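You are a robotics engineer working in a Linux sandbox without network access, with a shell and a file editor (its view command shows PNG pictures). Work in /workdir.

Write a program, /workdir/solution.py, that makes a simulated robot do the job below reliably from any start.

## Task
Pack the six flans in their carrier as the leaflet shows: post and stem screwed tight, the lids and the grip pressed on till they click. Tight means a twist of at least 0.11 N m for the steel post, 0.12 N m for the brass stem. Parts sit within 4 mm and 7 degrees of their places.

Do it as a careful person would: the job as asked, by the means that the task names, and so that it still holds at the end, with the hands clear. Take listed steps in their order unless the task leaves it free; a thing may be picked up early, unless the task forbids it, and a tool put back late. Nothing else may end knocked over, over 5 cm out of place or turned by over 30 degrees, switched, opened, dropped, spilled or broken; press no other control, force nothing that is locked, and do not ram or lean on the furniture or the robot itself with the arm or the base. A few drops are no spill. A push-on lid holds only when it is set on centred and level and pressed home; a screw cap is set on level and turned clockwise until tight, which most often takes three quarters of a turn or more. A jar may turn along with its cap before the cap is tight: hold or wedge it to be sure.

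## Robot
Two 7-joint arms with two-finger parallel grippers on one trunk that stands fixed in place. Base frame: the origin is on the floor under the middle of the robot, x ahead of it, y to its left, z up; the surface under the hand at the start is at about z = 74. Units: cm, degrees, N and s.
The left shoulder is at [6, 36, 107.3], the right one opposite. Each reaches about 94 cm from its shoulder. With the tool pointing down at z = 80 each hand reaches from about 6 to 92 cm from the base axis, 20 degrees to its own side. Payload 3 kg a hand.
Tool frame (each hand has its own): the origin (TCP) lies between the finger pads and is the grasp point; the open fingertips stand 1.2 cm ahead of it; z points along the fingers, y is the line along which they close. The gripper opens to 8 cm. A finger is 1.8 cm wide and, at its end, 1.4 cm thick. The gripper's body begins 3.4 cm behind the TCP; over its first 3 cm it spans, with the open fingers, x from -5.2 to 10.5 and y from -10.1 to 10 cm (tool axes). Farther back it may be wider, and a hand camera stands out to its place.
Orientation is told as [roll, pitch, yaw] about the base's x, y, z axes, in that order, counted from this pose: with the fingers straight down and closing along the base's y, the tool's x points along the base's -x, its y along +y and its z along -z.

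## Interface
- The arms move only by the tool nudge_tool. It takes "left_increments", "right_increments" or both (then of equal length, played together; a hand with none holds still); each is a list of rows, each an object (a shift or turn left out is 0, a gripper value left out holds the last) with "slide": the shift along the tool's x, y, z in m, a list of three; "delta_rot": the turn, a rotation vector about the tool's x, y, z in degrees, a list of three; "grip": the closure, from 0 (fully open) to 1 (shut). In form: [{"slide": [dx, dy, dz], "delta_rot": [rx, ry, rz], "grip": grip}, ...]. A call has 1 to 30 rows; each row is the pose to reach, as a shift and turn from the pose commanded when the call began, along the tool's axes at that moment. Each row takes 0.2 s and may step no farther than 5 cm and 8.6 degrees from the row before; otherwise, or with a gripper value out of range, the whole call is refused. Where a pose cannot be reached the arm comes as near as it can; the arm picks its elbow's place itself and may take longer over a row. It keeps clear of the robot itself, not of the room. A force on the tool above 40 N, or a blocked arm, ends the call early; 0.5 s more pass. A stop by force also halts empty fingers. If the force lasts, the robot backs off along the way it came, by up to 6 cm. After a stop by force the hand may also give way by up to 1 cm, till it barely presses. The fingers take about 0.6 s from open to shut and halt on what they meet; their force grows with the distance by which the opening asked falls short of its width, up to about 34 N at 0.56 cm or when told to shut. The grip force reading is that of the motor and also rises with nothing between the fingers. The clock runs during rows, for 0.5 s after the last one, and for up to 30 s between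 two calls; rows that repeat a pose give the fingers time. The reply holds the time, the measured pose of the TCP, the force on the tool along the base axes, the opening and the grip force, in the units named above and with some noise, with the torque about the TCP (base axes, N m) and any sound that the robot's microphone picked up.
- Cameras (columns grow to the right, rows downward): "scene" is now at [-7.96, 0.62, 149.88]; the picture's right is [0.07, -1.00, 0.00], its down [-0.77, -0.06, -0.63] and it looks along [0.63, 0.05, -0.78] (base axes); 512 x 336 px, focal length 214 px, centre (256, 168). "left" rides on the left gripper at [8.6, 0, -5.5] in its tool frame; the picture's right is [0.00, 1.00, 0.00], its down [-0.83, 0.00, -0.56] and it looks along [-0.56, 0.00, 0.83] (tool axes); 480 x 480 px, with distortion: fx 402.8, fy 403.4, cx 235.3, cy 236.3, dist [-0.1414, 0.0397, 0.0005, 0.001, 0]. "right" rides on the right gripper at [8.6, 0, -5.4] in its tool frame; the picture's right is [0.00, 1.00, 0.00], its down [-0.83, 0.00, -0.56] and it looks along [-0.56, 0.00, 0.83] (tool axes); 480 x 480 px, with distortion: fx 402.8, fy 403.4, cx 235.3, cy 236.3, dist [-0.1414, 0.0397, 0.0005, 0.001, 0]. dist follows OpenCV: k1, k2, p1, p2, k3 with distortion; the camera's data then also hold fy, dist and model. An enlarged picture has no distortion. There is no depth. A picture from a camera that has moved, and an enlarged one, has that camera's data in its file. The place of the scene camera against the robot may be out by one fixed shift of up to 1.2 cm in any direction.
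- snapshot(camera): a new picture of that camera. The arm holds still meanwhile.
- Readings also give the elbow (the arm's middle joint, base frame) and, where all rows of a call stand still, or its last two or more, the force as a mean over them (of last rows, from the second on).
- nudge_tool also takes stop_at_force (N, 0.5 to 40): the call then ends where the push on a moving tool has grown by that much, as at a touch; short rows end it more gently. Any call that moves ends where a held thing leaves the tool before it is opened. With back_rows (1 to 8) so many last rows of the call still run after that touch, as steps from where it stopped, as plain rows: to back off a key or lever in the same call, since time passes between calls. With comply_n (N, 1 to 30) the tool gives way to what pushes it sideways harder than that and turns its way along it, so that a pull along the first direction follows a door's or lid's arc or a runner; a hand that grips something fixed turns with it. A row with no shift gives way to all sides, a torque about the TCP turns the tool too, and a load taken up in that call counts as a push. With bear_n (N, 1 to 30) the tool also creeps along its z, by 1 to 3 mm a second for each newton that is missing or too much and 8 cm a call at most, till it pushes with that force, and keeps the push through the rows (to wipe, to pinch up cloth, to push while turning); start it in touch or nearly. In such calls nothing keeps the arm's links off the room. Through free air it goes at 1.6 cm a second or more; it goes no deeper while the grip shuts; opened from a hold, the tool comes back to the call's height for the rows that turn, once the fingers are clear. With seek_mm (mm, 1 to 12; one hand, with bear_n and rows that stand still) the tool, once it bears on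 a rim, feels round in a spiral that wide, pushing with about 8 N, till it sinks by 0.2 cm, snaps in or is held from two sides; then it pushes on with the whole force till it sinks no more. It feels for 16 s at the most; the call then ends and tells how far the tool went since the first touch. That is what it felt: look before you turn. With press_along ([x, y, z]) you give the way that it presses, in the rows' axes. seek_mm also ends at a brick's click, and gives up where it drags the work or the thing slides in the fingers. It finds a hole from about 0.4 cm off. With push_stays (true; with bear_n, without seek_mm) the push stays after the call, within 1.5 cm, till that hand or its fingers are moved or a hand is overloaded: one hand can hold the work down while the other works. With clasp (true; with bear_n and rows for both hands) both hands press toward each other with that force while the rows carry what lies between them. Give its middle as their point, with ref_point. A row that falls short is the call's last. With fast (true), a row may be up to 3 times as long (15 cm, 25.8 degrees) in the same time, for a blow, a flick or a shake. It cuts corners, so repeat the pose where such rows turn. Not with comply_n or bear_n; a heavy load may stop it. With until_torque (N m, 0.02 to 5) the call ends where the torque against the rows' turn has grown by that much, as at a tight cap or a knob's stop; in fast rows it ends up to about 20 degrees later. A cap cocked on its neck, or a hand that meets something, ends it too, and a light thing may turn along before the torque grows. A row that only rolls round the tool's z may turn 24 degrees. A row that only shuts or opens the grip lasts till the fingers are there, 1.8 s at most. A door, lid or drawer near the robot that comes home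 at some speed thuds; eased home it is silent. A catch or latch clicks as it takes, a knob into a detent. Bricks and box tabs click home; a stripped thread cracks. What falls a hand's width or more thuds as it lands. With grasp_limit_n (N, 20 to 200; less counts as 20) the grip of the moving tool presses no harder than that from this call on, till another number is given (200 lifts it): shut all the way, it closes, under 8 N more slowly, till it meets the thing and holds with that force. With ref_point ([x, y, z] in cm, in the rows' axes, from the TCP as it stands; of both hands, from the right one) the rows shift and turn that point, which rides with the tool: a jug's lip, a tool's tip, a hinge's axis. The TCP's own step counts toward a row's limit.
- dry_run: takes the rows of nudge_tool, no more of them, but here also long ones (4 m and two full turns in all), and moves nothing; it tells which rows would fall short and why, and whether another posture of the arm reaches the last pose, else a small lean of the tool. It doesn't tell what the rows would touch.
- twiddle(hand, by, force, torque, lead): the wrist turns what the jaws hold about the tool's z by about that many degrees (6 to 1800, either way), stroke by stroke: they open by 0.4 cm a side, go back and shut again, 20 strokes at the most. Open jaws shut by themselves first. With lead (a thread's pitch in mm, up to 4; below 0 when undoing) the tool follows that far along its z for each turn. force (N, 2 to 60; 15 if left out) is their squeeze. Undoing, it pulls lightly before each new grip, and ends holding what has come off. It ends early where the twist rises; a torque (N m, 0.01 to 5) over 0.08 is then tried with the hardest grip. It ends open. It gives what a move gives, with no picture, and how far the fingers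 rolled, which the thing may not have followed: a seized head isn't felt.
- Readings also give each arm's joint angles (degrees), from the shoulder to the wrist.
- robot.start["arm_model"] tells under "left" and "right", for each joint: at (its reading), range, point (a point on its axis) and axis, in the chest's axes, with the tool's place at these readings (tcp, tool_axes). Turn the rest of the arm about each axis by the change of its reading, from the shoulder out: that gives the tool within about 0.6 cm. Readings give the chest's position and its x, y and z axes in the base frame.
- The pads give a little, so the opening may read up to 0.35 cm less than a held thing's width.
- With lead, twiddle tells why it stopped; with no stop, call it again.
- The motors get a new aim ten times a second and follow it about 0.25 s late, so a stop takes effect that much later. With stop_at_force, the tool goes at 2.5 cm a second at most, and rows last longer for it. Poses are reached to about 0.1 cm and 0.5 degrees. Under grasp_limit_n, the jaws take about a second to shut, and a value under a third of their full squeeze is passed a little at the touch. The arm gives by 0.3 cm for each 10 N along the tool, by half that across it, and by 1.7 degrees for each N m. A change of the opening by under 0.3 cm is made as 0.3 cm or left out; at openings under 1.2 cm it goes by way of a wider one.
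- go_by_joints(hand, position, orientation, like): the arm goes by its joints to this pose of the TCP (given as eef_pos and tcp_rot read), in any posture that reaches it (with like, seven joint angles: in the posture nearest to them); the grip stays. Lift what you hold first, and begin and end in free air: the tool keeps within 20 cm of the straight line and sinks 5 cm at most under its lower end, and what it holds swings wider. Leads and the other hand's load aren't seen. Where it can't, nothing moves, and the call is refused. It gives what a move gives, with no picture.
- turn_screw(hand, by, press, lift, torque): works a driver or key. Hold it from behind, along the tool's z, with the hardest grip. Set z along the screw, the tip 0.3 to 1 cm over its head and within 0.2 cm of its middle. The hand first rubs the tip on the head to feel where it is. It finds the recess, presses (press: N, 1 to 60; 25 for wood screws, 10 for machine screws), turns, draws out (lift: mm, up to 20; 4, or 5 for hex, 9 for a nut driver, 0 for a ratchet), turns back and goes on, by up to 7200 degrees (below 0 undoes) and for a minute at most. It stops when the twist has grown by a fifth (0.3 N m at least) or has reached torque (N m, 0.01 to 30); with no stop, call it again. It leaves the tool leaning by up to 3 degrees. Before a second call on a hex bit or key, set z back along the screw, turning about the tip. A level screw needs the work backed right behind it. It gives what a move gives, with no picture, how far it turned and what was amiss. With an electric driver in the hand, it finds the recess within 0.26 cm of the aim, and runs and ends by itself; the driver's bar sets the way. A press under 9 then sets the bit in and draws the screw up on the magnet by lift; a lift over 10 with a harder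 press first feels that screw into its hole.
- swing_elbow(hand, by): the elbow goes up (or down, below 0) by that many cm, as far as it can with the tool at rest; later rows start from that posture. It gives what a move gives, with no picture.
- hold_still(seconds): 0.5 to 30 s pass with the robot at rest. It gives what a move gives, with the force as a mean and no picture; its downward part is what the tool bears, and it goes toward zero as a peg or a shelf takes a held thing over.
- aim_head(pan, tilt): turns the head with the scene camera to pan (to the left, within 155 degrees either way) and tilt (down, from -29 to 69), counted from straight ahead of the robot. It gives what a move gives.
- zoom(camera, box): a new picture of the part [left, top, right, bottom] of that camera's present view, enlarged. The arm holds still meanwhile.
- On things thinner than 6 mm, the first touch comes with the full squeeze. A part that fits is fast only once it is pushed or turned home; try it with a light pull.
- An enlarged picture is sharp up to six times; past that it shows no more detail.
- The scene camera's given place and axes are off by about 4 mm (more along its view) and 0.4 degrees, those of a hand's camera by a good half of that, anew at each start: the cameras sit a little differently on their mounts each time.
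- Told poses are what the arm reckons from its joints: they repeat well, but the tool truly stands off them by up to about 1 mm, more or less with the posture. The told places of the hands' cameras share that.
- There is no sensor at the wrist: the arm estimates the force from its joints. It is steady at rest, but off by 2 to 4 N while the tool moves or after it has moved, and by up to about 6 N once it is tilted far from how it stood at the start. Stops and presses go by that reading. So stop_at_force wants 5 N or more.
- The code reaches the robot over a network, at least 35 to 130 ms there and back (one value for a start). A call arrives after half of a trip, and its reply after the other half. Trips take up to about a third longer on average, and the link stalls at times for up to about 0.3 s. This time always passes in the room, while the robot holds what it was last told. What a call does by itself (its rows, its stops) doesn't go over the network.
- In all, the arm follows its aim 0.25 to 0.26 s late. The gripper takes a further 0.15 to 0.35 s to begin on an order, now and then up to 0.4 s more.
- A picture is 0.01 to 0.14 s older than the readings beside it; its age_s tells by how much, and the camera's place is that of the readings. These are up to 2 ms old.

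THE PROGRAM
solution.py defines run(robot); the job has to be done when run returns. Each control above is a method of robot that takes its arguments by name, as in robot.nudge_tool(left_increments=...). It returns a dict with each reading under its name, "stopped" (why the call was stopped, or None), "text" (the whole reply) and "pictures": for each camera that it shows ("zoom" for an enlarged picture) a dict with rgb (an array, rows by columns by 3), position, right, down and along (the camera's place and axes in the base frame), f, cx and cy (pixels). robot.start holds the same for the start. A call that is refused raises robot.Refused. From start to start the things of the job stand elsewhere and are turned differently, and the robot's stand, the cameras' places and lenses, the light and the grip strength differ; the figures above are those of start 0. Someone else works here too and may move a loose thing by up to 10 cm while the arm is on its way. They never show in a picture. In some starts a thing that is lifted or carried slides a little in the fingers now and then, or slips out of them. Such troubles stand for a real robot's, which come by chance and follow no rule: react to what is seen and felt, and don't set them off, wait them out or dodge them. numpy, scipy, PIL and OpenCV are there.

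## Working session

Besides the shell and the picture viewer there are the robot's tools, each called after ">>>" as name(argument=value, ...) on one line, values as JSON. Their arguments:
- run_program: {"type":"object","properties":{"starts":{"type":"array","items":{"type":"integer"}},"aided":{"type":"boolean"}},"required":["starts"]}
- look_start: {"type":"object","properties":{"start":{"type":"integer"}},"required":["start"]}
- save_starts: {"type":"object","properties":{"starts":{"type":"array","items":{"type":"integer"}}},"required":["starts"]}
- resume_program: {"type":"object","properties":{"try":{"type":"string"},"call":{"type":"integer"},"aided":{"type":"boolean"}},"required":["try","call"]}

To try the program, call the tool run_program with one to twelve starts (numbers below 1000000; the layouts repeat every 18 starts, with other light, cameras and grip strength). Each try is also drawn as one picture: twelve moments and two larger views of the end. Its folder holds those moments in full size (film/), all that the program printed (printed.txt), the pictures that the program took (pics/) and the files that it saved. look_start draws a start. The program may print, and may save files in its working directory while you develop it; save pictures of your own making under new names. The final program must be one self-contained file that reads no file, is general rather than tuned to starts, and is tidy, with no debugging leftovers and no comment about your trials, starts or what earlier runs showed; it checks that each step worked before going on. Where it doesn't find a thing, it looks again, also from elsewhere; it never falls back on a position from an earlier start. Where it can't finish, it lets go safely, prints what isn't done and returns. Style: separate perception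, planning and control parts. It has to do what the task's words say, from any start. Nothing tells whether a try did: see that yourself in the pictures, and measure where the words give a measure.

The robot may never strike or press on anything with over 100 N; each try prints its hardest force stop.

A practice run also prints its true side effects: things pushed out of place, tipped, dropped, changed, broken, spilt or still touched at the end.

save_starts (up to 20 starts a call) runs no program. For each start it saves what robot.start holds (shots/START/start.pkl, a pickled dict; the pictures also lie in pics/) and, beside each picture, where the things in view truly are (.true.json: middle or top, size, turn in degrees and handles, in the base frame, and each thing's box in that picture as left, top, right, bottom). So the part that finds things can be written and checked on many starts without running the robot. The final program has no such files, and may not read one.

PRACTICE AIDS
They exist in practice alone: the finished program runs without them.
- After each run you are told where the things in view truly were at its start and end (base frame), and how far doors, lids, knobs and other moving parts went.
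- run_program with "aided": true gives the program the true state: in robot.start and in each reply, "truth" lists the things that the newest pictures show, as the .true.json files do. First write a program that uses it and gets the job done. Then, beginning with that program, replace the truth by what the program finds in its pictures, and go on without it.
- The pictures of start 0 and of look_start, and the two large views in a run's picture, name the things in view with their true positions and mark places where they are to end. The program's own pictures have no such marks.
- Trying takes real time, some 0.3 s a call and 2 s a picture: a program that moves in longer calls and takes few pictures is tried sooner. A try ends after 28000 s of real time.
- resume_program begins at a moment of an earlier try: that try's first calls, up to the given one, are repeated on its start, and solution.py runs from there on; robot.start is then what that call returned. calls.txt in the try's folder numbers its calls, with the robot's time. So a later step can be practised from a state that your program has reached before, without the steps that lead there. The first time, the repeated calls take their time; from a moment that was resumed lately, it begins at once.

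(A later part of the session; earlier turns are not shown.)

>>> run_program(starts=[21,22,23,24,25,26,27,28,29,30], aided=true)

```text
start 21: the program ran to its end; ended at 15 s after 14 calls; force stops 0; side effects: none; picture: runs/013_start21/film.png
truly, at the start (base frame, cm): flan carrier base middle [54.6, -5.1, 75.4], turned -94.0 degrees; upper flan tier middle [69.7, 16.5, 75.2], turned -90.0 degrees; filled flan mould middle [69.9, -4.1, 76.3], turned 39.0 degrees; filled flan mould middle [40.5, -25.9, 76.3], turned -144.0 degrees; filled flan mould middle [68.4, -20.6, 76.3], turned -164.0 degrees; filled flan mould middle [78.1, -47.4, 76.3], turned 72.0 degrees; filled flan mould middle [89.0, -33.4, 76.3], turned -25.0 degrees; filled flan mould middle [57.0, -29.7, 76.3], turned -120.0 degrees; steel post middle [77.0, -20.3, 79.6], turned -91.0 degrees; brass stem middle [76.9, -26.7, 78.1], turned -91.0 degrees; wooden grip middle [74.3, -12.0, 75.6], turned 173.0 degrees; white flan lid middle [41.5, 13.2, 75.1], turned -51.0 degrees; white flan lid middle [48.0, 23.3, 75.1], turned -161.0 degrees; white flan lid middle [63.4, 32.8, 75.1], turned -149.0 degrees; white flan lid middle [41.6, 36.9, 75.1], turned -124.0 degrees; white flan lid middle [78.8, 37.4, 75.1], turned -148.0 degrees
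truly, at the end (base frame, cm): flan carrier base middle [54.6, -5.1, 75.4], turned -94.0 degrees; upper flan tier middle [69.7, 16.5, 75.2], turned -90.0 degrees; filled flan mould middle [69.9, -4.1, 76.3], turned 39.0 degrees; filled flan mould middle [40.5, -25.9, 76.3], turned -144.0 degrees; filled flan mould middle [68.4, -20.6, 76.3], turned -164.0 degrees; filled flan mould middle [78.1, -47.4, 76.3], turned 72.0 degrees; filled flan mould middle [89.0, -33.4, 76.3], turned -25.0 degrees; filled flan mould middle [57.0, -29.7, 76.3], turned -120.0 degrees; steel post middle [77.0, -20.3, 79.6], turned -91.0 degrees; brass stem middle [76.9, -26.7, 78.1], turned -91.0 degrees; wooden grip middle [74.3, -12.0, 75.6], turned 173.0 degrees; white flan lid middle [41.5, 13.2, 75.1], turned -51.0 degrees; white flan lid middle [48.0, 23.3, 75.1], turned -161.0 degrees; white flan lid middle [63.4, 32.8, 75.1], turned -149.0 degrees; white flan lid middle [41.6, 36.9, 75.1], turned -124.0 degrees; white flan lid middle [78.8, 37.4, 75.1], turned -148.0 degrees
Traceback (most recent call last):
  File "solution.py", line 1213, in run
    try: _run(spy)
         ~~~~^^^^^
  File "solution.py", line 1150, in run
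    Job(robot).run()
    ~~~~~~~~~~~~~~^^
  File "solution.py", line 1129, in run
    self.prepare()
    ~~~~~~~~~~~~^^
  File "solution.py", line 1120, in prepare
    self.calibrate_hand(side)
    ~~~~~~~~~~~~~~~~~~~^^^^^^
  File "solution.py", line 960, in calibrate_hand
    raise Mishap("the base isn't in view")
<run_path>.Mishap: the base isn't in view

packed 0 cpu 4

start 22: the program ran to its end; ended at 788 s after 416 calls; force stops 0; side effects: none; picture: runs/013_start22/film.png
truly, at the start (base frame, cm): flan carrier base middle [63.4, -4.7, 75.4], turned -90.0 degrees; upper flan tier middle [76.8, 15.6, 75.2], turned -92.0 degrees; filled flan mould middle [59.0, -18.9, 76.3], turned -100.0 degrees; filled flan mould middle [56.8, -29.6, 76.3], turned 159.0 degrees; filled flan mould middle [67.4, -31.1, 76.3], turned -176.0 degrees; filled flan mould middle [70.5, -22.0, 76.3], turned 144.0 degrees; filled flan mould middle [43.9, -13.0, 76.3], turned 133.0 degrees; filled flan mould middle [54.7, -41.3, 76.3], turned -63.0 degrees; steel post middle [79.9, -15.3, 79.6], turned -84.0 degrees; brass stem middle [80.6, -21.6, 78.1], turned -84.0 degrees; wooden grip middle [77.7, 0.8, 75.6], turned -23.0 degrees; white flan lid middle [60.6, 10.1, 75.1], turned 109.0 degrees; white flan lid middle [59.2, 37.6, 75.1], turned 165.0 degrees; white flan lid middle [60.2, 25.3, 75.1], turned -84.0 degrees; white flan lid middle [44.8, 18.7, 75.1], turned -160.0 degrees; white flan lid middle [73.6, 39.0, 75.1], turned -27.0 degrees
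truly, at the end (base frame, cm): flan carrier base middle [63.4, -4.7, 75.4], turned -90.0 degrees; upper flan tier middle [63.4, -4.7, 83.6], turned -81.0 degrees; filled flan mould middle [60.5, 0.1, 77.5], turned -99.0 degrees; filled flan mould middle [61.4, -9.9, 85.1], turned 158.0 degrees; filled flan mould middle [59.7, -0.3, 85.1], turned 122.0 degrees; filled flan mould middle [69.1, -4.7, 77.5], turned 134.0 degrees; filled flan mould middle [60.6, -9.8, 77.5], turned 134.0 degrees; filled flan mould middle [68.9, -3.8, 85.1], turned -61.0 degrees; steel post middle [63.4, -4.7, 80.8], turned -89.0 degrees; brass stem middle [63.4, -4.7, 88.5], turned -95.0 degrees; wooden grip middle [63.4, -4.7, 92.6], turned -28.0 degrees; white flan lid middle [59.7, -0.3, 88.0], turned 162.0 degrees; white flan lid middle [61.4, -9.9, 88.0], turned -87.0 degrees; white flan lid middle [68.9, -3.8, 88.0], turned -24.0 degrees; white flan lid middle [60.5, 0.1, 80.4], turned -172.0 degrees; post holder middle [80.3, -18.5, 75.0], turned -84.0 degrees
[30 t49.8] MOVED filled flan mould by>=2.9 to [56.1, -18.4, 76.3] yaw-100.0 tilt0
[31] MISHAP the flan mould isn't where it was
[32 t51.3] MOVED filled flan mould by>=2.9 to [50.4, -17.4, 76.3] yaw-100.0 tilt0
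[193] Staging the grip
packed 16 cpu 14

start 23: the program ran to its end; ended at 62 s after 42 calls; force stops 0; side effects: flan mould0 is still touched; picture: runs/013_start23/film.png
truly, at the start (base frame, cm): flan carrier base middle [69.7, 6.2, 75.4], turned -92.0 degrees; upper flan tier middle [74.0, 26.5, 75.2], turned -90.0 degrees; filled flan mould middle [60.1, -9.5, 76.3], turned 2.0 degrees; filled flan mould middle [72.2, -24.8, 76.3], turned 90.0 degrees; filled flan mould middle [59.6, -19.8, 76.3], turned 174.0 degrees; filled flan mould middle [48.0, -14.8, 76.3], turned -99.0 degrees; filled flan mould middle [46.7, -33.5, 76.3], turned 117.0 degrees; filled flan mould middle [67.9, -37.3, 76.3], turned 144.0 degrees; steel post middle [78.6, -7.5, 79.6], turned -85.0 degrees; brass stem middle [79.2, -13.9, 78.1], turned -85.0 degrees; wooden grip middle [86.8, -16.2, 75.6], turned 170.0 degrees; white flan lid middle [51.2, 21.1, 75.1], turned -167.0 degrees; white flan lid middle [52.4, 40.4, 75.1], turned -1.0 degrees; white flan lid middle [41.1, 30.7, 75.1], turned 154.0 degrees; white flan lid middle [50.9, 51.2, 75.1], turned 176.0 degrees; white flan lid middle [61.0, 42.6, 75.1], turned -7.0 degrees
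truly, at the end (base frame, cm): flan carrier base middle [69.7, 6.2, 75.4], turned -92.0 degrees; upper flan tier middle [74.0, 26.5, 75.2], turned -90.0 degrees; filled flan mould middle [74.9, 5.8, 81.3], turned 10.0 degrees; filled flan mould middle [72.2, -24.8, 76.3], turned 90.0 degrees; filled flan mould middle [59.6, -19.8, 76.3], turned 174.0 degrees; filled flan mould middle [48.0, -14.8, 76.3], turned -99.0 degrees; filled flan mould middle [46.7, -33.5, 76.3], turned 117.0 degrees; filled flan mould middle [67.9, -37.3, 76.3], turned 144.0 degrees; steel post middle [78.6, -7.5, 79.6], turned -85.0 degrees; brass stem middle [79.2, -13.9, 78.1], turned -85.0 degrees; wooden grip middle [86.8, -16.2, 75.6], turned 170.0 degrees; white flan lid middle [51.2, 21.1, 75.1], turned -167.0 degrees; white flan lid middle [52.4, 40.4, 75.1], turned -1.0 degrees; white flan lid middle [41.1, 30.7, 75.1], turned 154.0 degrees; white flan lid middle [50.9, 51.2, 75.1], turned 176.0 degrees; white flan lid middle [61.0, 42.6, 75.1], turned -7.0 degrees
[42] MISHAP the right arm fell short of its aim
py", line 1052, in seat
    self.travel(goal.shifted((part.entry + 0.7) * UP), within=0.13)
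    ~~~~~~~~~~~^^^^^^^^^^^^^^^^^^^^^^^^^^^^^^^^^^^^^^^^^^^^^^^^^^^^
  File "solution.py", line 899, in travel
    arm.reach(corner, 3.0 if arm.load else 4.0)
    ~~~~~~~~~^^^^^^^^^^^^^^^^^^^^^^^^^^^^^^^^^^
  File "solution.py", line 835, in reach
    raise Mishap(f"the {self.side} arm fell short of its aim")
<run_path>.Mishap: the right arm fell short of its aim

During handling of the above exception, another exception occurred:

Traceback (most recent call last):
  File "solution.py", line 1213, in run
    try: _run(spy)
         ~~~~^^^^^
  File "solution.py", line 1150, in run
    Job(robot).run()
    ~~~~~~~~~~~~~~^^
  File "solution.py", line 1141, in run
    self.recover()
    ~~~~~~~~~~~~^^
  File "solution.py", line 1104, in recover
    raise RuntimeError('holding')
RuntimeError: holding

packed 0 cpu 6

start 24: the program ran to its end; ended at 733 s after 397 calls; force stops 0; side effects: none; picture: runs/013_start24/film.png
truly, at the start (base frame, cm): flan carrier base middle [60.0, -10.0, 75.4], turned -90.0 degrees; upper flan tier middle [69.4, 12.2, 75.2], turned -91.0 degrees; filled flan mould middle [40.9, -20.2, 76.3], turned 13.0 degrees; filled flan mould middle [54.2, -37.7, 76.3], turned 20.0 degrees; filled flan mould middle [40.3, -41.5, 76.3], turned -93.0 degrees; filled flan mould middle [44.9, -10.7, 76.3], turned 74.0 degrees; filled flan mould middle [62.5, -27.5, 76.3], turned -152.0 degrees; filled flan mould middle [73.4, -53.4, 76.3], turned -91.0 degrees; steel post middle [76.0, -21.8, 79.6], turned -95.0 degrees; brass stem middle [75.4, -28.2, 78.1], turned -95.0 degrees; wooden grip middle [77.3, -10.9, 75.6], turned -13.0 degrees; white flan lid middle [45.3, 6.1, 75.1], turned -151.0 degrees; white flan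 lid middle [39.8, 31.0, 75.1], turned -134.0 degrees; white flan lid middle [51.7, 22.4, 75.1], turned 74.0 degrees; white flan lid middle [54.6, 38.8, 75.1], turned -120.0 degrees; white flan lid middle [85.7, 31.2, 75.1], turned 176.0 degrees
truly, at the end (base frame, cm): flan carrier base middle [60.0, -10.0, 75.4], turned -90.0 degrees; upper flan tier middle [60.0, -10.0, 83.6], turned -81.0 degrees; filled flan mould middle [57.2, -15.0, 77.5], turned 14.0 degrees; filled flan mould middle [56.4, -5.7, 85.1], turned -43.0 degrees; filled flan mould middle [58.0, -15.2, 85.1], turned -86.0 degrees; filled flan mould middle [65.7, -10.1, 77.5], turned 74.0 degrees; filled flan mould middle [57.1, -5.2, 77.5], turned -111.0 degrees; filled flan mould middle [65.5, -9.1, 85.1], turned -90.0 degrees; steel post middle [60.0, -10.0, 80.8], turned -89.0 degrees; brass stem middle [60.0, -10.0, 88.5], turned -100.0 degrees; wooden grip middle [60.0, -10.0, 92.6], turned -13.0 degrees; white flan lid middle [57.1, -5.2, 80.4], turned -150.0 degrees; white flan lid middle [56.4, -5.7, 88.0], turned -137.0 degrees; white flan lid middle [57.2, -15.0, 80.4], turned 74.0 degrees; white flan lid middle [65.5, -9.1, 88.0], turned -116.0 degrees; white flan lid middle [58.0, -15.2, 88.0], turned 173.0 degrees
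[185] Staging the grip
[190 t345.5] MOVED wooden grip by>=5.8 to [77.1, -5.1, 75.6] yaw-13.0 tilt0
[191 t347.4] MOVED wooden grip by>=0.8 to [77.1, -4.3, 75.6] yaw-13.0 tilt0
[192] MISHAP the fingers missed the wooden grip
packed 16 cpu 13

start 25: the program ran to its end; ended at 717 s after 387 calls; force stops 0; side effects: none; picture: runs/013_start25/film.png
truly, at the start (base frame, cm): flan carrier base middle [60.7, 0.8, 75.4], turned -90.0 degrees; upper flan tier middle [64.4, 25.4, 75.2], turned -93.0 degrees; filled flan mould middle [47.7, -28.5, 76.3], turned 97.0 degrees; filled flan mould middle [41.6, -15.8, 76.3], turned 178.0 degrees; filled flan mould middle [82.7, -40.0, 76.3], turned -18.0 degrees; filled flan mould middle [50.2, -38.9, 76.3], turned 1.0 degrees; filled flan mould middle [51.9, -14.9, 76.3], turned -179.0 degrees; filled flan mould middle [62.2, -28.1, 76.3], turned 60.0 degrees; steel post middle [76.1, -13.4, 79.6], turned -86.0 degrees; brass stem middle [76.6, -19.7, 78.1], turned -86.0 degrees; wooden grip middle [66.6, -16.3, 75.6], turned -6.0 degrees; white flan lid middle [43.5, 5.6, 75.1], turned -67.0 degrees; white flan lid middle [45.8, 22.3, 75.1], turned 157.0 degrees; white flan lid middle [51.4, 45.7, 75.1], turned -89.0 degrees; white flan lid middle [69.6, 42.8, 75.1], turned -97.0 degrees; white flan lid middle [83.5, 31.4, 75.1], turned -51.0 degrees
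truly, at the end (base frame, cm): flan carrier base middle [60.8, 0.8, 75.4], turned -90.0 degrees; upper flan tier middle [60.8, 0.8, 83.6], turned -80.0 degrees; filled flan mould middle [57.1, 5.1, 85.1], turned 147.0 degrees; filled flan mould middle [66.3, 1.8, 85.1], turned 147.0 degrees; filled flan mould middle [58.0, 5.6, 77.5], turned -78.0 degrees; filled flan mould middle [58.8, -4.4, 85.1], turned 10.0 degrees; filled flan mould middle [66.5, 0.8, 77.5], turned 171.0 degrees; filled flan mould middle [57.9, -4.2, 77.5], turned 60.0 degrees; steel post middle [60.8, 0.8, 80.8], turned -90.0 degrees; brass stem middle [60.8, 0.8, 88.5], turned -88.0 degrees; wooden grip middle [60.8, 0.8, 92.6], turned -6.0 degrees; white flan lid middle [66.5, 0.8, 80.4], turned -66.0 degrees; white flan lid middle [58.8, -4.4, 88.0], turned 156.0 degrees; white flan lid middle [57.1, 5.1, 88.0], turned -88.0 degrees; white flan lid middle [57.9, -4.2, 80.4], turned -98.0 degrees; white flan lid middle [66.3, 1.8, 88.0], turned -51.0 degrees
packed 16 cpu 11

start 26: the program ran to its end; ended at 67 s after 41 calls; force stops 0; side effects: flan mould2 is still touched; picture: runs/013_start26/film.png
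truly, at the start (base frame, cm): flan carrier base middle [70.3, 6.1, 75.4], turned -89.0 degrees; upper flan tier middle [66.8, 28.8, 75.2], turned -81.0 degrees; filled flan mould middle [71.7, -21.6, 76.3], turned -139.0 degrees; filled flan mould middle [49.2, -18.3, 76.3], turned -129.0 degrees; filled flan mould middle [54.7, 2.8, 76.3], turned -18.0 degrees; filled flan mould middle [39.6, -20.8, 76.3], turned 147.0 degrees; filled flan mould middle [47.4, -33.6, 76.3], turned -179.0 degrees; filled flan mould middle [67.6, -40.4, 76.3], turned 109.0 degrees; steel post middle [62.1, -18.2, 79.6], turned -81.0 degrees; brass stem middle [63.1, -24.5, 78.1], turned -81.0 degrees; wooden grip middle [41.3, -7.4, 75.6], turned 17.0 degrees; white flan lid middle [45.7, 47.3, 75.1], turned 51.0 degrees; white flan lid middle [35.2, 25.5, 75.1], turned 33.0 degrees; white flan lid middle [60.4, 55.2, 75.1], turned -120.0 degrees; white flan lid middle [46.3, 12.5, 75.1], turned -167.0 degrees; white flan lid middle [81.3, 45.5, 75.1], turned -26.0 degrees
truly, at the end (base frame, cm): flan carrier base middle [70.3, 6.1, 75.4], turned -89.0 degrees; upper flan tier middle [66.8, 28.8, 75.2], turned -81.0 degrees; filled flan mould middle [71.7, -21.6, 76.3], turned -139.0 degrees; filled flan mould middle [49.2, -18.3, 76.3], turned -129.0 degrees; filled flan mould middle [74.9, 6.0, 85.7], turned -58.0 degrees; filled flan mould middle [39.6, -20.8, 76.3], turned 147.0 degrees; filled flan mould middle [47.4, -33.6, 76.3], turned -179.0 degrees; filled flan mould middle [67.6, -40.4, 76.3], turned 109.0 degrees; steel post middle [62.1, -18.2, 79.6], turned -81.0 degrees; brass stem middle [63.1, -24.5, 78.1], turned -81.0 degrees; wooden grip middle [41.3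, -7.4, 75.6], turned 17.0 degrees; white flan lid middle [45.7, 47.3, 75.1], turned 51.0 degrees; white flan lid middle [35.2, 25.5, 75.1], turned 33.0 degrees; white flan lid middle [60.4, 55.2, 75.1], turned -120.0 degrees; white flan lid middle [46.3, 12.5, 75.1], turned -167.0 degrees; white flan lid middle [81.3, 45.5, 75.1], turned -26.0 degrees
[41] MISHAP the right arm fell short of its aim
py", line 1052, in seat
    self.travel(goal.shifted((part.entry + 0.7) * UP), within=0.13)
    ~~~~~~~~~~~^^^^^^^^^^^^^^^^^^^^^^^^^^^^^^^^^^^^^^^^^^^^^^^^^^^^
  File "solution.py", line 899, in travel
    arm.reach(corner, 3.0 if arm.load else 4.0)
    ~~~~~~~~~^^^^^^^^^^^^^^^^^^^^^^^^^^^^^^^^^^
  File "solution.py", line 835, in reach
    raise Mishap(f"the {self.side} arm fell short of its aim")
<run_path>.Mishap: the right arm fell short of its aim

During handling of the above exception, another exception occurred:

Traceback (most recent call last):
  File "solution.py", line 1213, in run
    try: _run(spy)
         ~~~~^^^^^
  File "solution.py", line 1150, in run
    Job(robot).run()
    ~~~~~~~~~~~~~~^^
  File "solution.py", line 1141, in run
    self.recover()
    ~~~~~~~~~~~~^^
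  File "solution.py", line 1104, in recover
    raise RuntimeError('holding')
RuntimeError: holding

packed 0 cpu 5

start 27: the program ran to its end; ended at 757 s after 407 calls; force stops 0; side effects: none; picture: runs/013_start27/film.png
truly, at the start (base frame, cm): flan carrier base middle [66.5, 10.6, 75.4], turned -5.0 degrees; upper flan tier middle [74.4, 31.9, 75.2], turned -88.0 degrees; filled flan mould middle [37.9, 5.7, 76.3], turned -48.0 degrees; filled flan mould middle [57.5, -4.6, 76.3], turned 149.0 degrees; filled flan mould middle [60.2, -21.7, 76.3], turned 57.0 degrees; filled flan mould middle [50.3, -19.9, 76.3], turned -45.0 degrees; filled flan mould middle [48.1, 20.1, 76.3], turned 15.0 degrees; filled flan mould middle [89.2, -30.4, 76.3], turned 99.0 degrees; steel post middle [78.3, -4.6, 79.6], turned -106.0 degrees; brass stem middle [76.6, -10.7, 78.1], turned -106.0 degrees; wooden grip middle [81.8, 3.8, 75.6], turned 69.0 degrees; white flan lid middle [57.3, 26.3, 75.1], turned -110.0 degrees; white flan lid middle [45.8, 30.6, 75.1], turned -132.0 degrees; white flan lid middle [44.7, 48.7, 75.1], turned -135.0 degrees; white flan lid middle [64.2, 52.5, 75.1], turned 26.0 degrees; white flan lid middle [79.9, 49.1, 75.1], turned -64.0 degrees
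truly, at the end (base frame, cm): flan carrier base middle [66.3, 10.6, 75.4], turned -3.0 degrees; upper flan tier middle [66.4, 10.7, 83.6], turned -115.0 degrees; filled flan mould middle [66.0, 16.4, 85.1], turned -48.0 degrees; filled flan mould middle [71.1, 7.5, 77.5], turned 165.0 degrees; filled flan mould middle [66.6, 16.2, 77.5], turned -17.0 degrees; filled flan mould middle [61.2, 8.1, 77.5], turned -68.0 degrees; filled flan mould middle [71.6, 8.3, 85.1], turned 33.0 degrees; filled flan mould middle [61.7, 7.3, 85.1], turned 106.0 degrees; steel post middle [66.3, 10.6, 80.8], turned -123.0 degrees; brass stem middle [66.3, 10.6, 88.5], turned -132.0 degrees; wooden grip middle [66.3, 10.6, 92.6], turned 74.0 degrees; white flan lid middle [61.2, 8.1, 80.4], turned -135.0 degrees; white flan lid middle [66.0, 16.4, 88.0], turned -132.0 degrees; white flan lid middle [61.7, 7.3, 88.0], turned -59.0 degrees; white flan lid middle [71.6, 8.3, 88.0], turned 95.0 degrees; post holder middle [77.4, -7.7, 75.0], turned -106.0 degrees
[187] Staging the grip
[355 t582.3] SLID white flan lid [-0.07 -0.07 -1.13  0.04] -> [-0.1   0.01 -1.06  0.34]
packed 16 cpu 12

start 28: the program ran to its end; ended at 811 s after 411 calls; force stops 0; side effects: none; picture: runs/013_start28/film.png
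truly, at the start (base frame, cm): flan carrier base middle [44.1, 9.0, 75.4], turned -33.0 degrees; upper flan tier middle [69.5, 22.9, 75.2], turned -87.0 degrees; filled flan mould middle [63.6, -25.4, 76.3], turned 63.0 degrees; filled flan mould middle [58.5, -35.5, 76.3], turned 13.0 degrees; filled flan mould middle [62.9, -45.2, 76.3], turned 48.0 degrees; filled flan mould middle [47.4, -35.2, 76.3], turned 109.0 degrees; filled flan mould middle [65.6, -8.8, 76.3], turned -39.0 degrees; filled flan mould middle [39.9, -13.3, 76.3], turned -25.0 degrees; steel post middle [76.1, -13.1, 79.6], turned -84.0 degrees; brass stem middle [76.7, -19.5, 78.1], turned -84.0 degrees; wooden grip middle [67.6, -16.2, 75.6], turned -177.0 degrees; white flan lid middle [52.0, 47.5, 75.1], turned -13.0 degrees; white flan lid middle [53.7, 30.6, 75.1], turned -69.0 degrees; white flan lid middle [37.3, 29.7, 75.1], turned 16.0 degrees; white flan lid middle [63.2, 46.4, 75.1], turned 110.0 degrees; white flan lid middle [86.4, 31.6, 75.1], turned 68.0 degrees
truly, at the end (base frame, cm): flan carrier base middle [44.0, 8.9, 75.4], turned -32.0 degrees; upper flan tier middle [44.0, 9.0, 83.6], turned -25.0 degrees; filled flan mould middle [38.4, 8.5, 85.1], turned -15.0 degrees; filled flan mould middle [47.2, 4.3, 85.1], turned 116.0 degrees; filled flan mould middle [38.3, 9.2, 77.5], turned 97.0 degrees; filled flan mould middle [46.4, 14.1, 85.1], turned -52.0 degrees; steel post middle [44.0, 8.9, 80.8], turned -93.0 degrees; brass stem middle [44.0, 8.9, 88.5], turned -103.0 degrees; wooden grip middle [44.0, 8.9, 92.6], turned -173.0 degrees; white flan lid middle [38.3, 9.2, 80.4], turned -15.0 degrees; white flan lid middle [38.4, 8.5, 88.0], turned 19.0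 degrees; white flan lid middle [46.5, 14.1, 88.1], turned 113.0 degrees; white flan lid middle [47.2, 4.3, 88.0], turned 63.0 degrees
[259 t493.4] SLID filled flan mould [ 0.05 -0.05 -1.29  0.02] -> [ 0.07 -0.03 -3.22  0.01]
[261 t498.9] MOVED filled flan mould by>=8.8 to [44.8, -6.0, 76.3] yaw103.0 tilt0
[261] MISHAP the flan mould slipped out of the fingers
[337 t607.0] SLID white flan lid [-0.01 -0.01 -1.16  0.42] -> [-0.02 -0.01 -1.17  0.18]
packed 16 cpu 13

start 29: the program ran to its end; ended at 732 s after 387 calls; force stops 0; side effects: none; picture: runs/013_start29/film.png
truly, at the start (base frame, cm): flan carrier base middle [65.0, -5.0, 75.4], turned -90.0 degrees; upper flan tier middle [72.5, 16.4, 75.2], turned -91.0 degrees; filled flan mould middle [49.7, -17.9, 76.3], turned 71.0 degrees; filled flan mould middle [88.6, -36.6, 76.3], turned -62.0 degrees; filled flan mould middle [66.5, -47.6, 76.3], turned 81.0 degrees; filled flan mould middle [58.2, -24.3, 76.3], turned 97.0 degrees; filled flan mould middle [50.1, -7.6, 76.3], turned 109.0 degrees; filled flan mould middle [58.0, -36.5, 76.3], turned -109.0 degrees; steel post middle [75.1, -27.4, 79.6], turned -102.0 degrees; brass stem middle [73.8, -33.7, 78.1], turned -102.0 degrees; wooden grip middle [79.6, -13.6, 75.6], turned -61.0 degrees; white flan lid middle [49.3, 6.4, 75.1], turned -145.0 degrees; white flan lid middle [55.9, 17.7, 75.1], turned -4.0 degrees; white flan lid middle [39.7, 28.5, 75.1], turned -70.0 degrees; white flan lid middle [55.3, 34.2, 75.1], turned -84.0 degrees; white flan lid middle [85.5, 39.5, 75.1], turned -144.0 degrees
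truly, at the end (base frame, cm): flan carrier base middle [65.0, -5.0, 75.4], turned -90.0 degrees; upper flan tier middle [65.0, -5.0, 83.6], turned -83.0 degrees; filled flan mould middle [62.3, 0.0, 77.5], turned 81.0 degrees; filled flan mould middle [62.8, -10.1, 85.1], turned -36.0 degrees; filled flan mould middle [70.6, -4.3, 85.1], turned 80.0 degrees; filled flan mould middle [62.1, -9.9, 77.5], turned 97.0 degrees; filled flan mould middle [70.7, -5.1, 77.5], turned 109.0 degrees; filled flan mould middle [61.6, -0.4, 85.1], turned -170.0 degrees; steel post middle [65.0, -5.0, 80.8], turned -91.0 degrees; brass stem middle [65.0, -5.0, 88.5], turned -98.0 degrees; wooden grip middle [65.0, -5.0, 92.6], turned -64.0 degrees; white flan lid middle [70.7, -5.1, 80.4], turned -146.0 degrees; white flan lid middle [61.6, -0.4, 88.0], turned -5.0 degrees; white flan lid middle [62.1, -9.9, 80.4], turned -71.0 degrees; white flan lid middle [70.6, -4.3, 88.0], turned -84.0 degrees; white flan lid middle [62.8, -10.1, 88.0], turned -148.0 degrees
packed 16 cpu 11

start 30: the program ran to its end; ended at 787 s after 394 calls; force stops 0; side effects: none; picture: runs/013_start30/film.png
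truly, at the start (base frame, cm): flan carrier base middle [60.0, 5.0, 75.4], turned -90.0 degrees; upper flan tier middle [67.5, 27.7, 75.2], turned 95.0 degrees; filled flan mould middle [55.1, -33.5, 76.3], turned 128.0 degrees; filled flan mould middle [55.3, -17.5, 76.3], turned 82.0 degrees; filled flan mould middle [34.6, -16.9, 76.3], turned 83.0 degrees; filled flan mould middle [64.8, -13.4, 76.3], turned 16.0 degrees; filled flan mould middle [74.6, 5.8, 76.3], turned 67.0 degrees; filled flan mould middle [69.4, -26.9, 76.3], turned -17.0 degrees; steel post middle [75.7, -10.5, 79.6], turned -85.0 degrees; brass stem middle [76.3, -16.8, 78.1], turned -85.0 degrees; wooden grip middle [82.6, 35.6, 75.6], turned -145.0 degrees; white flan lid middle [45.1, -2.4, 75.1], turned 91.0 degrees; white flan lid middle [36.4, 36.2, 75.1], turned -104.0 degrees; white flan lid middle [37.4, 21.0, 75.1], turned 108.0 degrees; white flan lid middle [50.8, 43.7, 75.1], turned 173.0 degrees; white flan lid middle [79.2, 45.9, 75.1], turned 134.0 degrees
truly, at the end (base frame, cm): flan carrier base middle [59.8, 5.4, 75.4], turned -90.0 degrees; upper flan tier middle [59.8, 5.4, 83.6], turned 160.0 degrees; filled flan mould middle [65.4, 6.5, 85.1], turned 118.0 degrees; filled flan mould middle [57.8, 0.1, 85.1], turned 79.0 degrees; filled flan mould middle [57.0, 0.6, 77.5], turned 83.0 degrees; filled flan mould middle [57.0, 10.4, 77.5], turned -44.0 degrees; filled flan mould middle [65.5, 5.4, 77.5], turned 71.0 degrees; filled flan mould middle [56.1, 9.8, 85.1], turned 39.0 degrees; steel post middle [59.8, 5.4, 80.8], turned -90.0 degrees; brass stem middle [59.8, 5.4, 88.5], turned 135.0 degrees; wooden grip middle [59.8, 5.4, 92.6], turned -145.0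 degrees; white flan lid middle [65.5, 5.4, 80.4], turned 92.0 degrees; white flan lid middle [57.8, 0.1, 88.0], turned -106.0 degrees; white flan lid middle [57.0, 0.6, 80.4], turned 108.0 degrees; white flan lid middle [56.1, 9.8, 88.0], turned 171.0 degrees; white flan lid middle [65.4, 6.5, 88.0], turned 135.0 degrees
[46 t89.2] SLID filled flan mould [-0.37 -0.14 -1.27  0.09] -> [-0.4  -0.13 -0.58  0.13]
packed 16 cpu 10
```

```bash
cd /workdir && cat build.sh && cat src/a_head.py src/b_parts.py
```

```text
#!/bin/sh
cd /workdir; cat src/a_head.py src/b_parts.py src/c_see.py src/d_plan.py src/e_ctrl.py src/f_job.py > dev/sol.py
if [ "$1" = final ]; then cp dev/sol.py solution.py; else cat dev/sol.py dev/log.py $1 > solution.py; fi
python -c "import ast;ast.parse(open('solution.py').read())"
"""Packs six flans into their two-tier carrier.

The order is the leaflet's: three moulds, three lids, steel post, upper tier,
three moulds, three lids, brass stem, wooden grip.

The file has five parts: geometry, perception (finding things in pictures),
planning (where the hands go), control (moving and feeling) and the job itself.
Lengths are in cm, angles in degrees, forces in N and twists in N m.
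"""
from dataclasses import dataclass, field, replace
from functools import cached_property

import cv2
import numpy as np
from scipy import ndimage
from scipy.optimize import least_squares
from scipy.spatial.transform import Rotation

# ---------------------------------------------------------------------------
# Geometry
# ---------------------------------------------------------------------------

TABLE = 74.0
UP = np.array([0.0, 0.0, 1.0])


def turn(vector):
    """The rotation matrix of a rotation vector."""
    return Rotation.from_rotvec(vector, degrees=True).as_matrix()


def heading(angle):
    """The level unit vector at this angle (or these angles) from the x axis."""
    angle = np.radians(angle)
    return np.stack([np.cos(angle), np.sin(angle), np.zeros_like(angle)], axis=-1)


def bearing(vector):
    """The angle of a vector from the x axis, seen from above."""
    return float(np.degrees(np.arctan2(vector[1], vector[0])))


def wrap(angle, period=360.0):
    """The equivalent angle nearest to zero."""
    return (angle + period / 2) % period - period / 2


def apart(a, b):
    """The level distance between two points."""
    return float(np.hypot(a[0] - b[0], a[1] - b[1]))


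@dataclass
class Pose:
    """A frame: its origin and its axes (as columns). A thing's origin is its foot."""
    origin: np.ndarray
    axes: np.ndarray = field(default_factory=lambda: np.eye(3))

    @staticmethod
    def upright(place, z, yaw=0.0):
        return Pose(np.array([place[0], place[1], z], float), turn(yaw * UP))

    def __matmul__(self, other):
        return Pose(self.apply(other.origin), self.axes @ other.axes)

    def apply(self, points):
        return np.asarray(points, float) @ self.axes.T + self.origin

    def inverse(self):
        return Pose(-self.axes.T @ self.origin, self.axes.T)

    def shifted(self, shift):
        return Pose(self.origin + shift, self.axes)

    def at_height(self, z):
        return self.shifted((z - self.z) * UP)

    @property
    def z(self):
        return float(self.origin[2])

    @property
    def yaw(self):
        return wrap(bearing(self.axes[:, 1]) - 90)

    @property
    def tilt(self):
        return float(np.degrees(np.arccos(min(1.0, abs(self.axes[2, 2])))))


def turned(*profile, sides=72):
    """Points on a solid of revolution (or a prism), from (radius, height) pairs."""
    around = heading(np.arange(sides) * 360 / sides)
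    return np.vstack([radius * around + height * UP for radius, height in profile])


def lattice(xs, ys, zs):
    """All points with these coordinates."""
    return np.stack(np.meshgrid(xs, ys, zs), axis=-1).reshape(-1, 3).astype(float)


# ---------------------------------------------------------------------------
# The parts of the carrier
# ---------------------------------------------------------------------------

@dataclass(eq=False)
class Shape:
    """A convex shape, and the mix of log colours that is higher inside it than around it."""
    points: np.ndarray
    colour: tuple
    contrast: float

    def at(self, offset):
        return Shape(self.points + offset, self.colour, self.contrast)


@dataclass(eq=False)
class Part:
    """A kind of part. Heights count from its foot."""
    name: str
    shape: Shape
    redness: tuple      # range of log(red / green) inside the shape
    yellowness: tuple   # range of log(green / blue)
    solids: tuple       # (radius, height) of the cylinders that enclose it
    grasp: float        # height at which the pads take it
    width: float        # its width there
    opening: float      # opening of the fingers on their way round it
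    entry: float        # how far above its place it begins to meet its seat
    squeeze: float = 200.0

    @property
    def height(self):
        return max(height for _, height in self.solids)


@dataclass(eq=False)
class Slot:
    """The place of a part's foot, in the frame of the base or of the tier on its post."""
    part: Part
    offset: np.ndarray
    on_tier: bool = False


LEAFLET_SLOPE = np.array([np.sin(np.radians(30)), 0.0, np.cos(np.radians(30))])
LEAFLET_WIDTH, LEAFLET_HEIGHT = 42.0, 30.0
LEAFLET = Shape(np.array([up * LEAFLET_SLOPE + [0, side * LEAFLET_WIDTH / 2, 0]
                          for up in (0, LEAFLET_HEIGHT) for side in (-1, 1)]), (1.5, 0, -0.5), 0.2)
HOLDER = Shape(lattice([-5.55, 5.55], [-2.38, 2.38], [0, 2.0]), (2, -1, -2), 0.35)
SOCKET = np.array([3.2, 0.0, 0.5])
DISC = Shape(turned((8.88, 0.0), (8.88, 0.4)), (1, -1, 0), 0.4)
RING = (Shape(turned((2.48, 1.2)), (-1, 0, 0), 0.2), Shape(turned((2.9, 1.2)), (1, 0, 0), 0.2))
RING_PLACES = 5.67 * heading(np.array([0.0, 120.0, 240.0]))
FEET = 0.8

MOULD = Part("flan mould", Shape(turned((2.66, 4.62)), (1, 0, -1), 0.3), (0.3, 1.25), (0.5, 3.0),
             ((2.85, 4.6),), grasp=3.6, width=5.6, opening=8.0, entry=1.2, squeeze=20.0)
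LID = Part("lid", Shape(turned((3.22, 0.0), (3.22, 0.87)), (0.7, 0.9, -0.6), 0.17), (-0.2, 0.35), (-0.2, 0.5),
           ((3.2, 0.87), (0.8, 2.3)), grasp=2.22, width=1.5, opening=4.0, entry=0.6)
POST = Part("steel post", Shape(turned((0.924, 0.0), (0.924, 6.8), sides=6), (0, 1, 0), 0.2), (-1, 1), (-1, 1),
            ((0.95, 6.8), (0.4, 10.3)), grasp=7.0, width=1.6, opening=3.6, entry=1.2)
TIER = Part("upper tier", DISC, (0.8, 4.0), (-0.5, 0.7),
            ((8.9, 1.55), (1.2, 2.4)), grasp=2.85, width=2.4, opening=4.0, entry=3.5)
STEM = Part("brass stem", Shape(turned((0.924, 1.5), (0.924, 6.2), sides=6), (0.5, 0.5, -1), 0.3),
            (0.0, 0.85), (0.5, 3.0), ((0.95, 6.2), (0.4, 7.3)), grasp=5.5, width=1.6, opening=3.6, entry=1.1)
GRIP = Part("wooden grip",
            Shape(turned((1.3, 0.0), (1.62, 0.8), (1.78, 2.1), (1.6, 2.7), (0.9, 3.2)), (1, -1, 0), 0.25),
            (0.3, 1.15), (0.2, 1.1), ((1.8, 3.2),), grasp=2.1, width=3.55, opening=5.6, entry=1.1)

SCREWED = (POST, STEM)
PRESSED = (LID, GRIP)

TIER_SLOT = Slot(TIER, 8.4 * UP)
SLOTS = ([Slot(MOULD, ring + 1.2 * UP) for ring in RING_PLACES]
         + [Slot(LID, ring + 5.2 * UP) for ring in RING_PLACES]
         + [Slot(POST, 1.6 * UP), TIER_SLOT]
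         + [Slot(MOULD, ring + 0.4 * UP, on_tier=True) for ring in RING_PLACES]
         + [Slot(LID, ring + 4.4 * UP, on_tier=True) for ring in RING_PLACES]
         + [Slot(STEM, 2.4 * UP, on_tier=True), Slot(GRIP, 8.6 * UP, on_tier=True)])


@dataclass(eq=False)
class Thing:
    """A part that stands on the table or in the holder."""
    part: Part
    pose: Pose


@dataclass
class World:
    """What is known of the table."""
    leaflet: Pose = None
    holder: Pose = None
    base: Pose = None
    tier: Pose = None   # set once the tier is on the post
    loose: list = field(default_factory=list)
    packed: list = field(default_factory=list)

    @property
    def deck(self):
        """The level of the carrier that is being filled."""
        return self.tier or self.base

    def home(self, slot):
        deck = self.tier if slot.on_tier else self.base
        place = deck.apply(slot.offset)
        return Pose.upright(place, place[2], deck.yaw)

    def carrier_solids(self):
        """Upright cylinders (x, y, radius, top) that enclose the carrier as it stands."""
        x, y, z = self.base.origin
        solids = [(x, y, 8.9, z + 2.4), (x, y, 0.4, z + 2.8)]
        for slot in self.packed:
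            x, y, z = self.home(slot).origin
            solids += [(x, y, radius, z + height) for radius, height in slot.part.solids]
        return solids

    def obstacles(self, without=None):
        solids = self.carrier_solids()
        for thing in self.loose:
            x, y, z = thing.pose.origin
            solids += [(x, y, radius, z + height) for radius, height in thing.part.solids
                       if thing is not without]
        if self.holder:
            solids += [(x, y, 3.2, z) for x, y, z in self.holder.apply(lattice([-3.2, 0, 3.2], [0], [2.0]))]
        return Obstacles(np.array(solids), self.leaflet)

    def in_plain_sight(self, camera, point):
        """Whether neither the leaflet nor the carrier stands between the two."""
        ray = point + np.linspace(0, 1, 150)[:, None] * (camera - point)
        solids = self.carrier_solids() if self.base else np.zeros((0, 4))
        return Obstacles(np.array(solids), self.leaflet).clearance(ray) > 0


@dataclass
class Obstacles:
    """The table, the leaflet with its stand, and upright cylinders."""
    cylinders: np.ndarray
    leaflet: Pose

    def gaps(self, points):
        """The gap to each obstacle. Heights are better known than places, so they count more."""
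        x, y, radius, top = self.cylinders.T
        beside = np.hypot(points[:, :1] - x, points[:, 1:2] - y) - radius
        to_cylinders = np.maximum(beside, 2.5 * (points[:, 2:] - top)).min(axis=0)
        local = self.leaflet.inverse().apply(points)
        to_leaflet = np.max([local @ np.cross(LEAFLET_SLOPE, [0, 1, 0]),
                             np.abs(local[:, 1]) - LEAFLET_WIDTH / 2,
                             local[:, 2] - LEAFLET_HEIGHT * LEAFLET_SLOPE[2]], axis=0).min()
        return np.append(to_cylinders, [to_leaflet - 0.5, 2.5 * (points[:, 2].min() - TABLE)])

    def clearance(self, points):
        return float(self.gaps(points).min())


class Mishap(Exception):
    """A step went otherwise than planned."""
```

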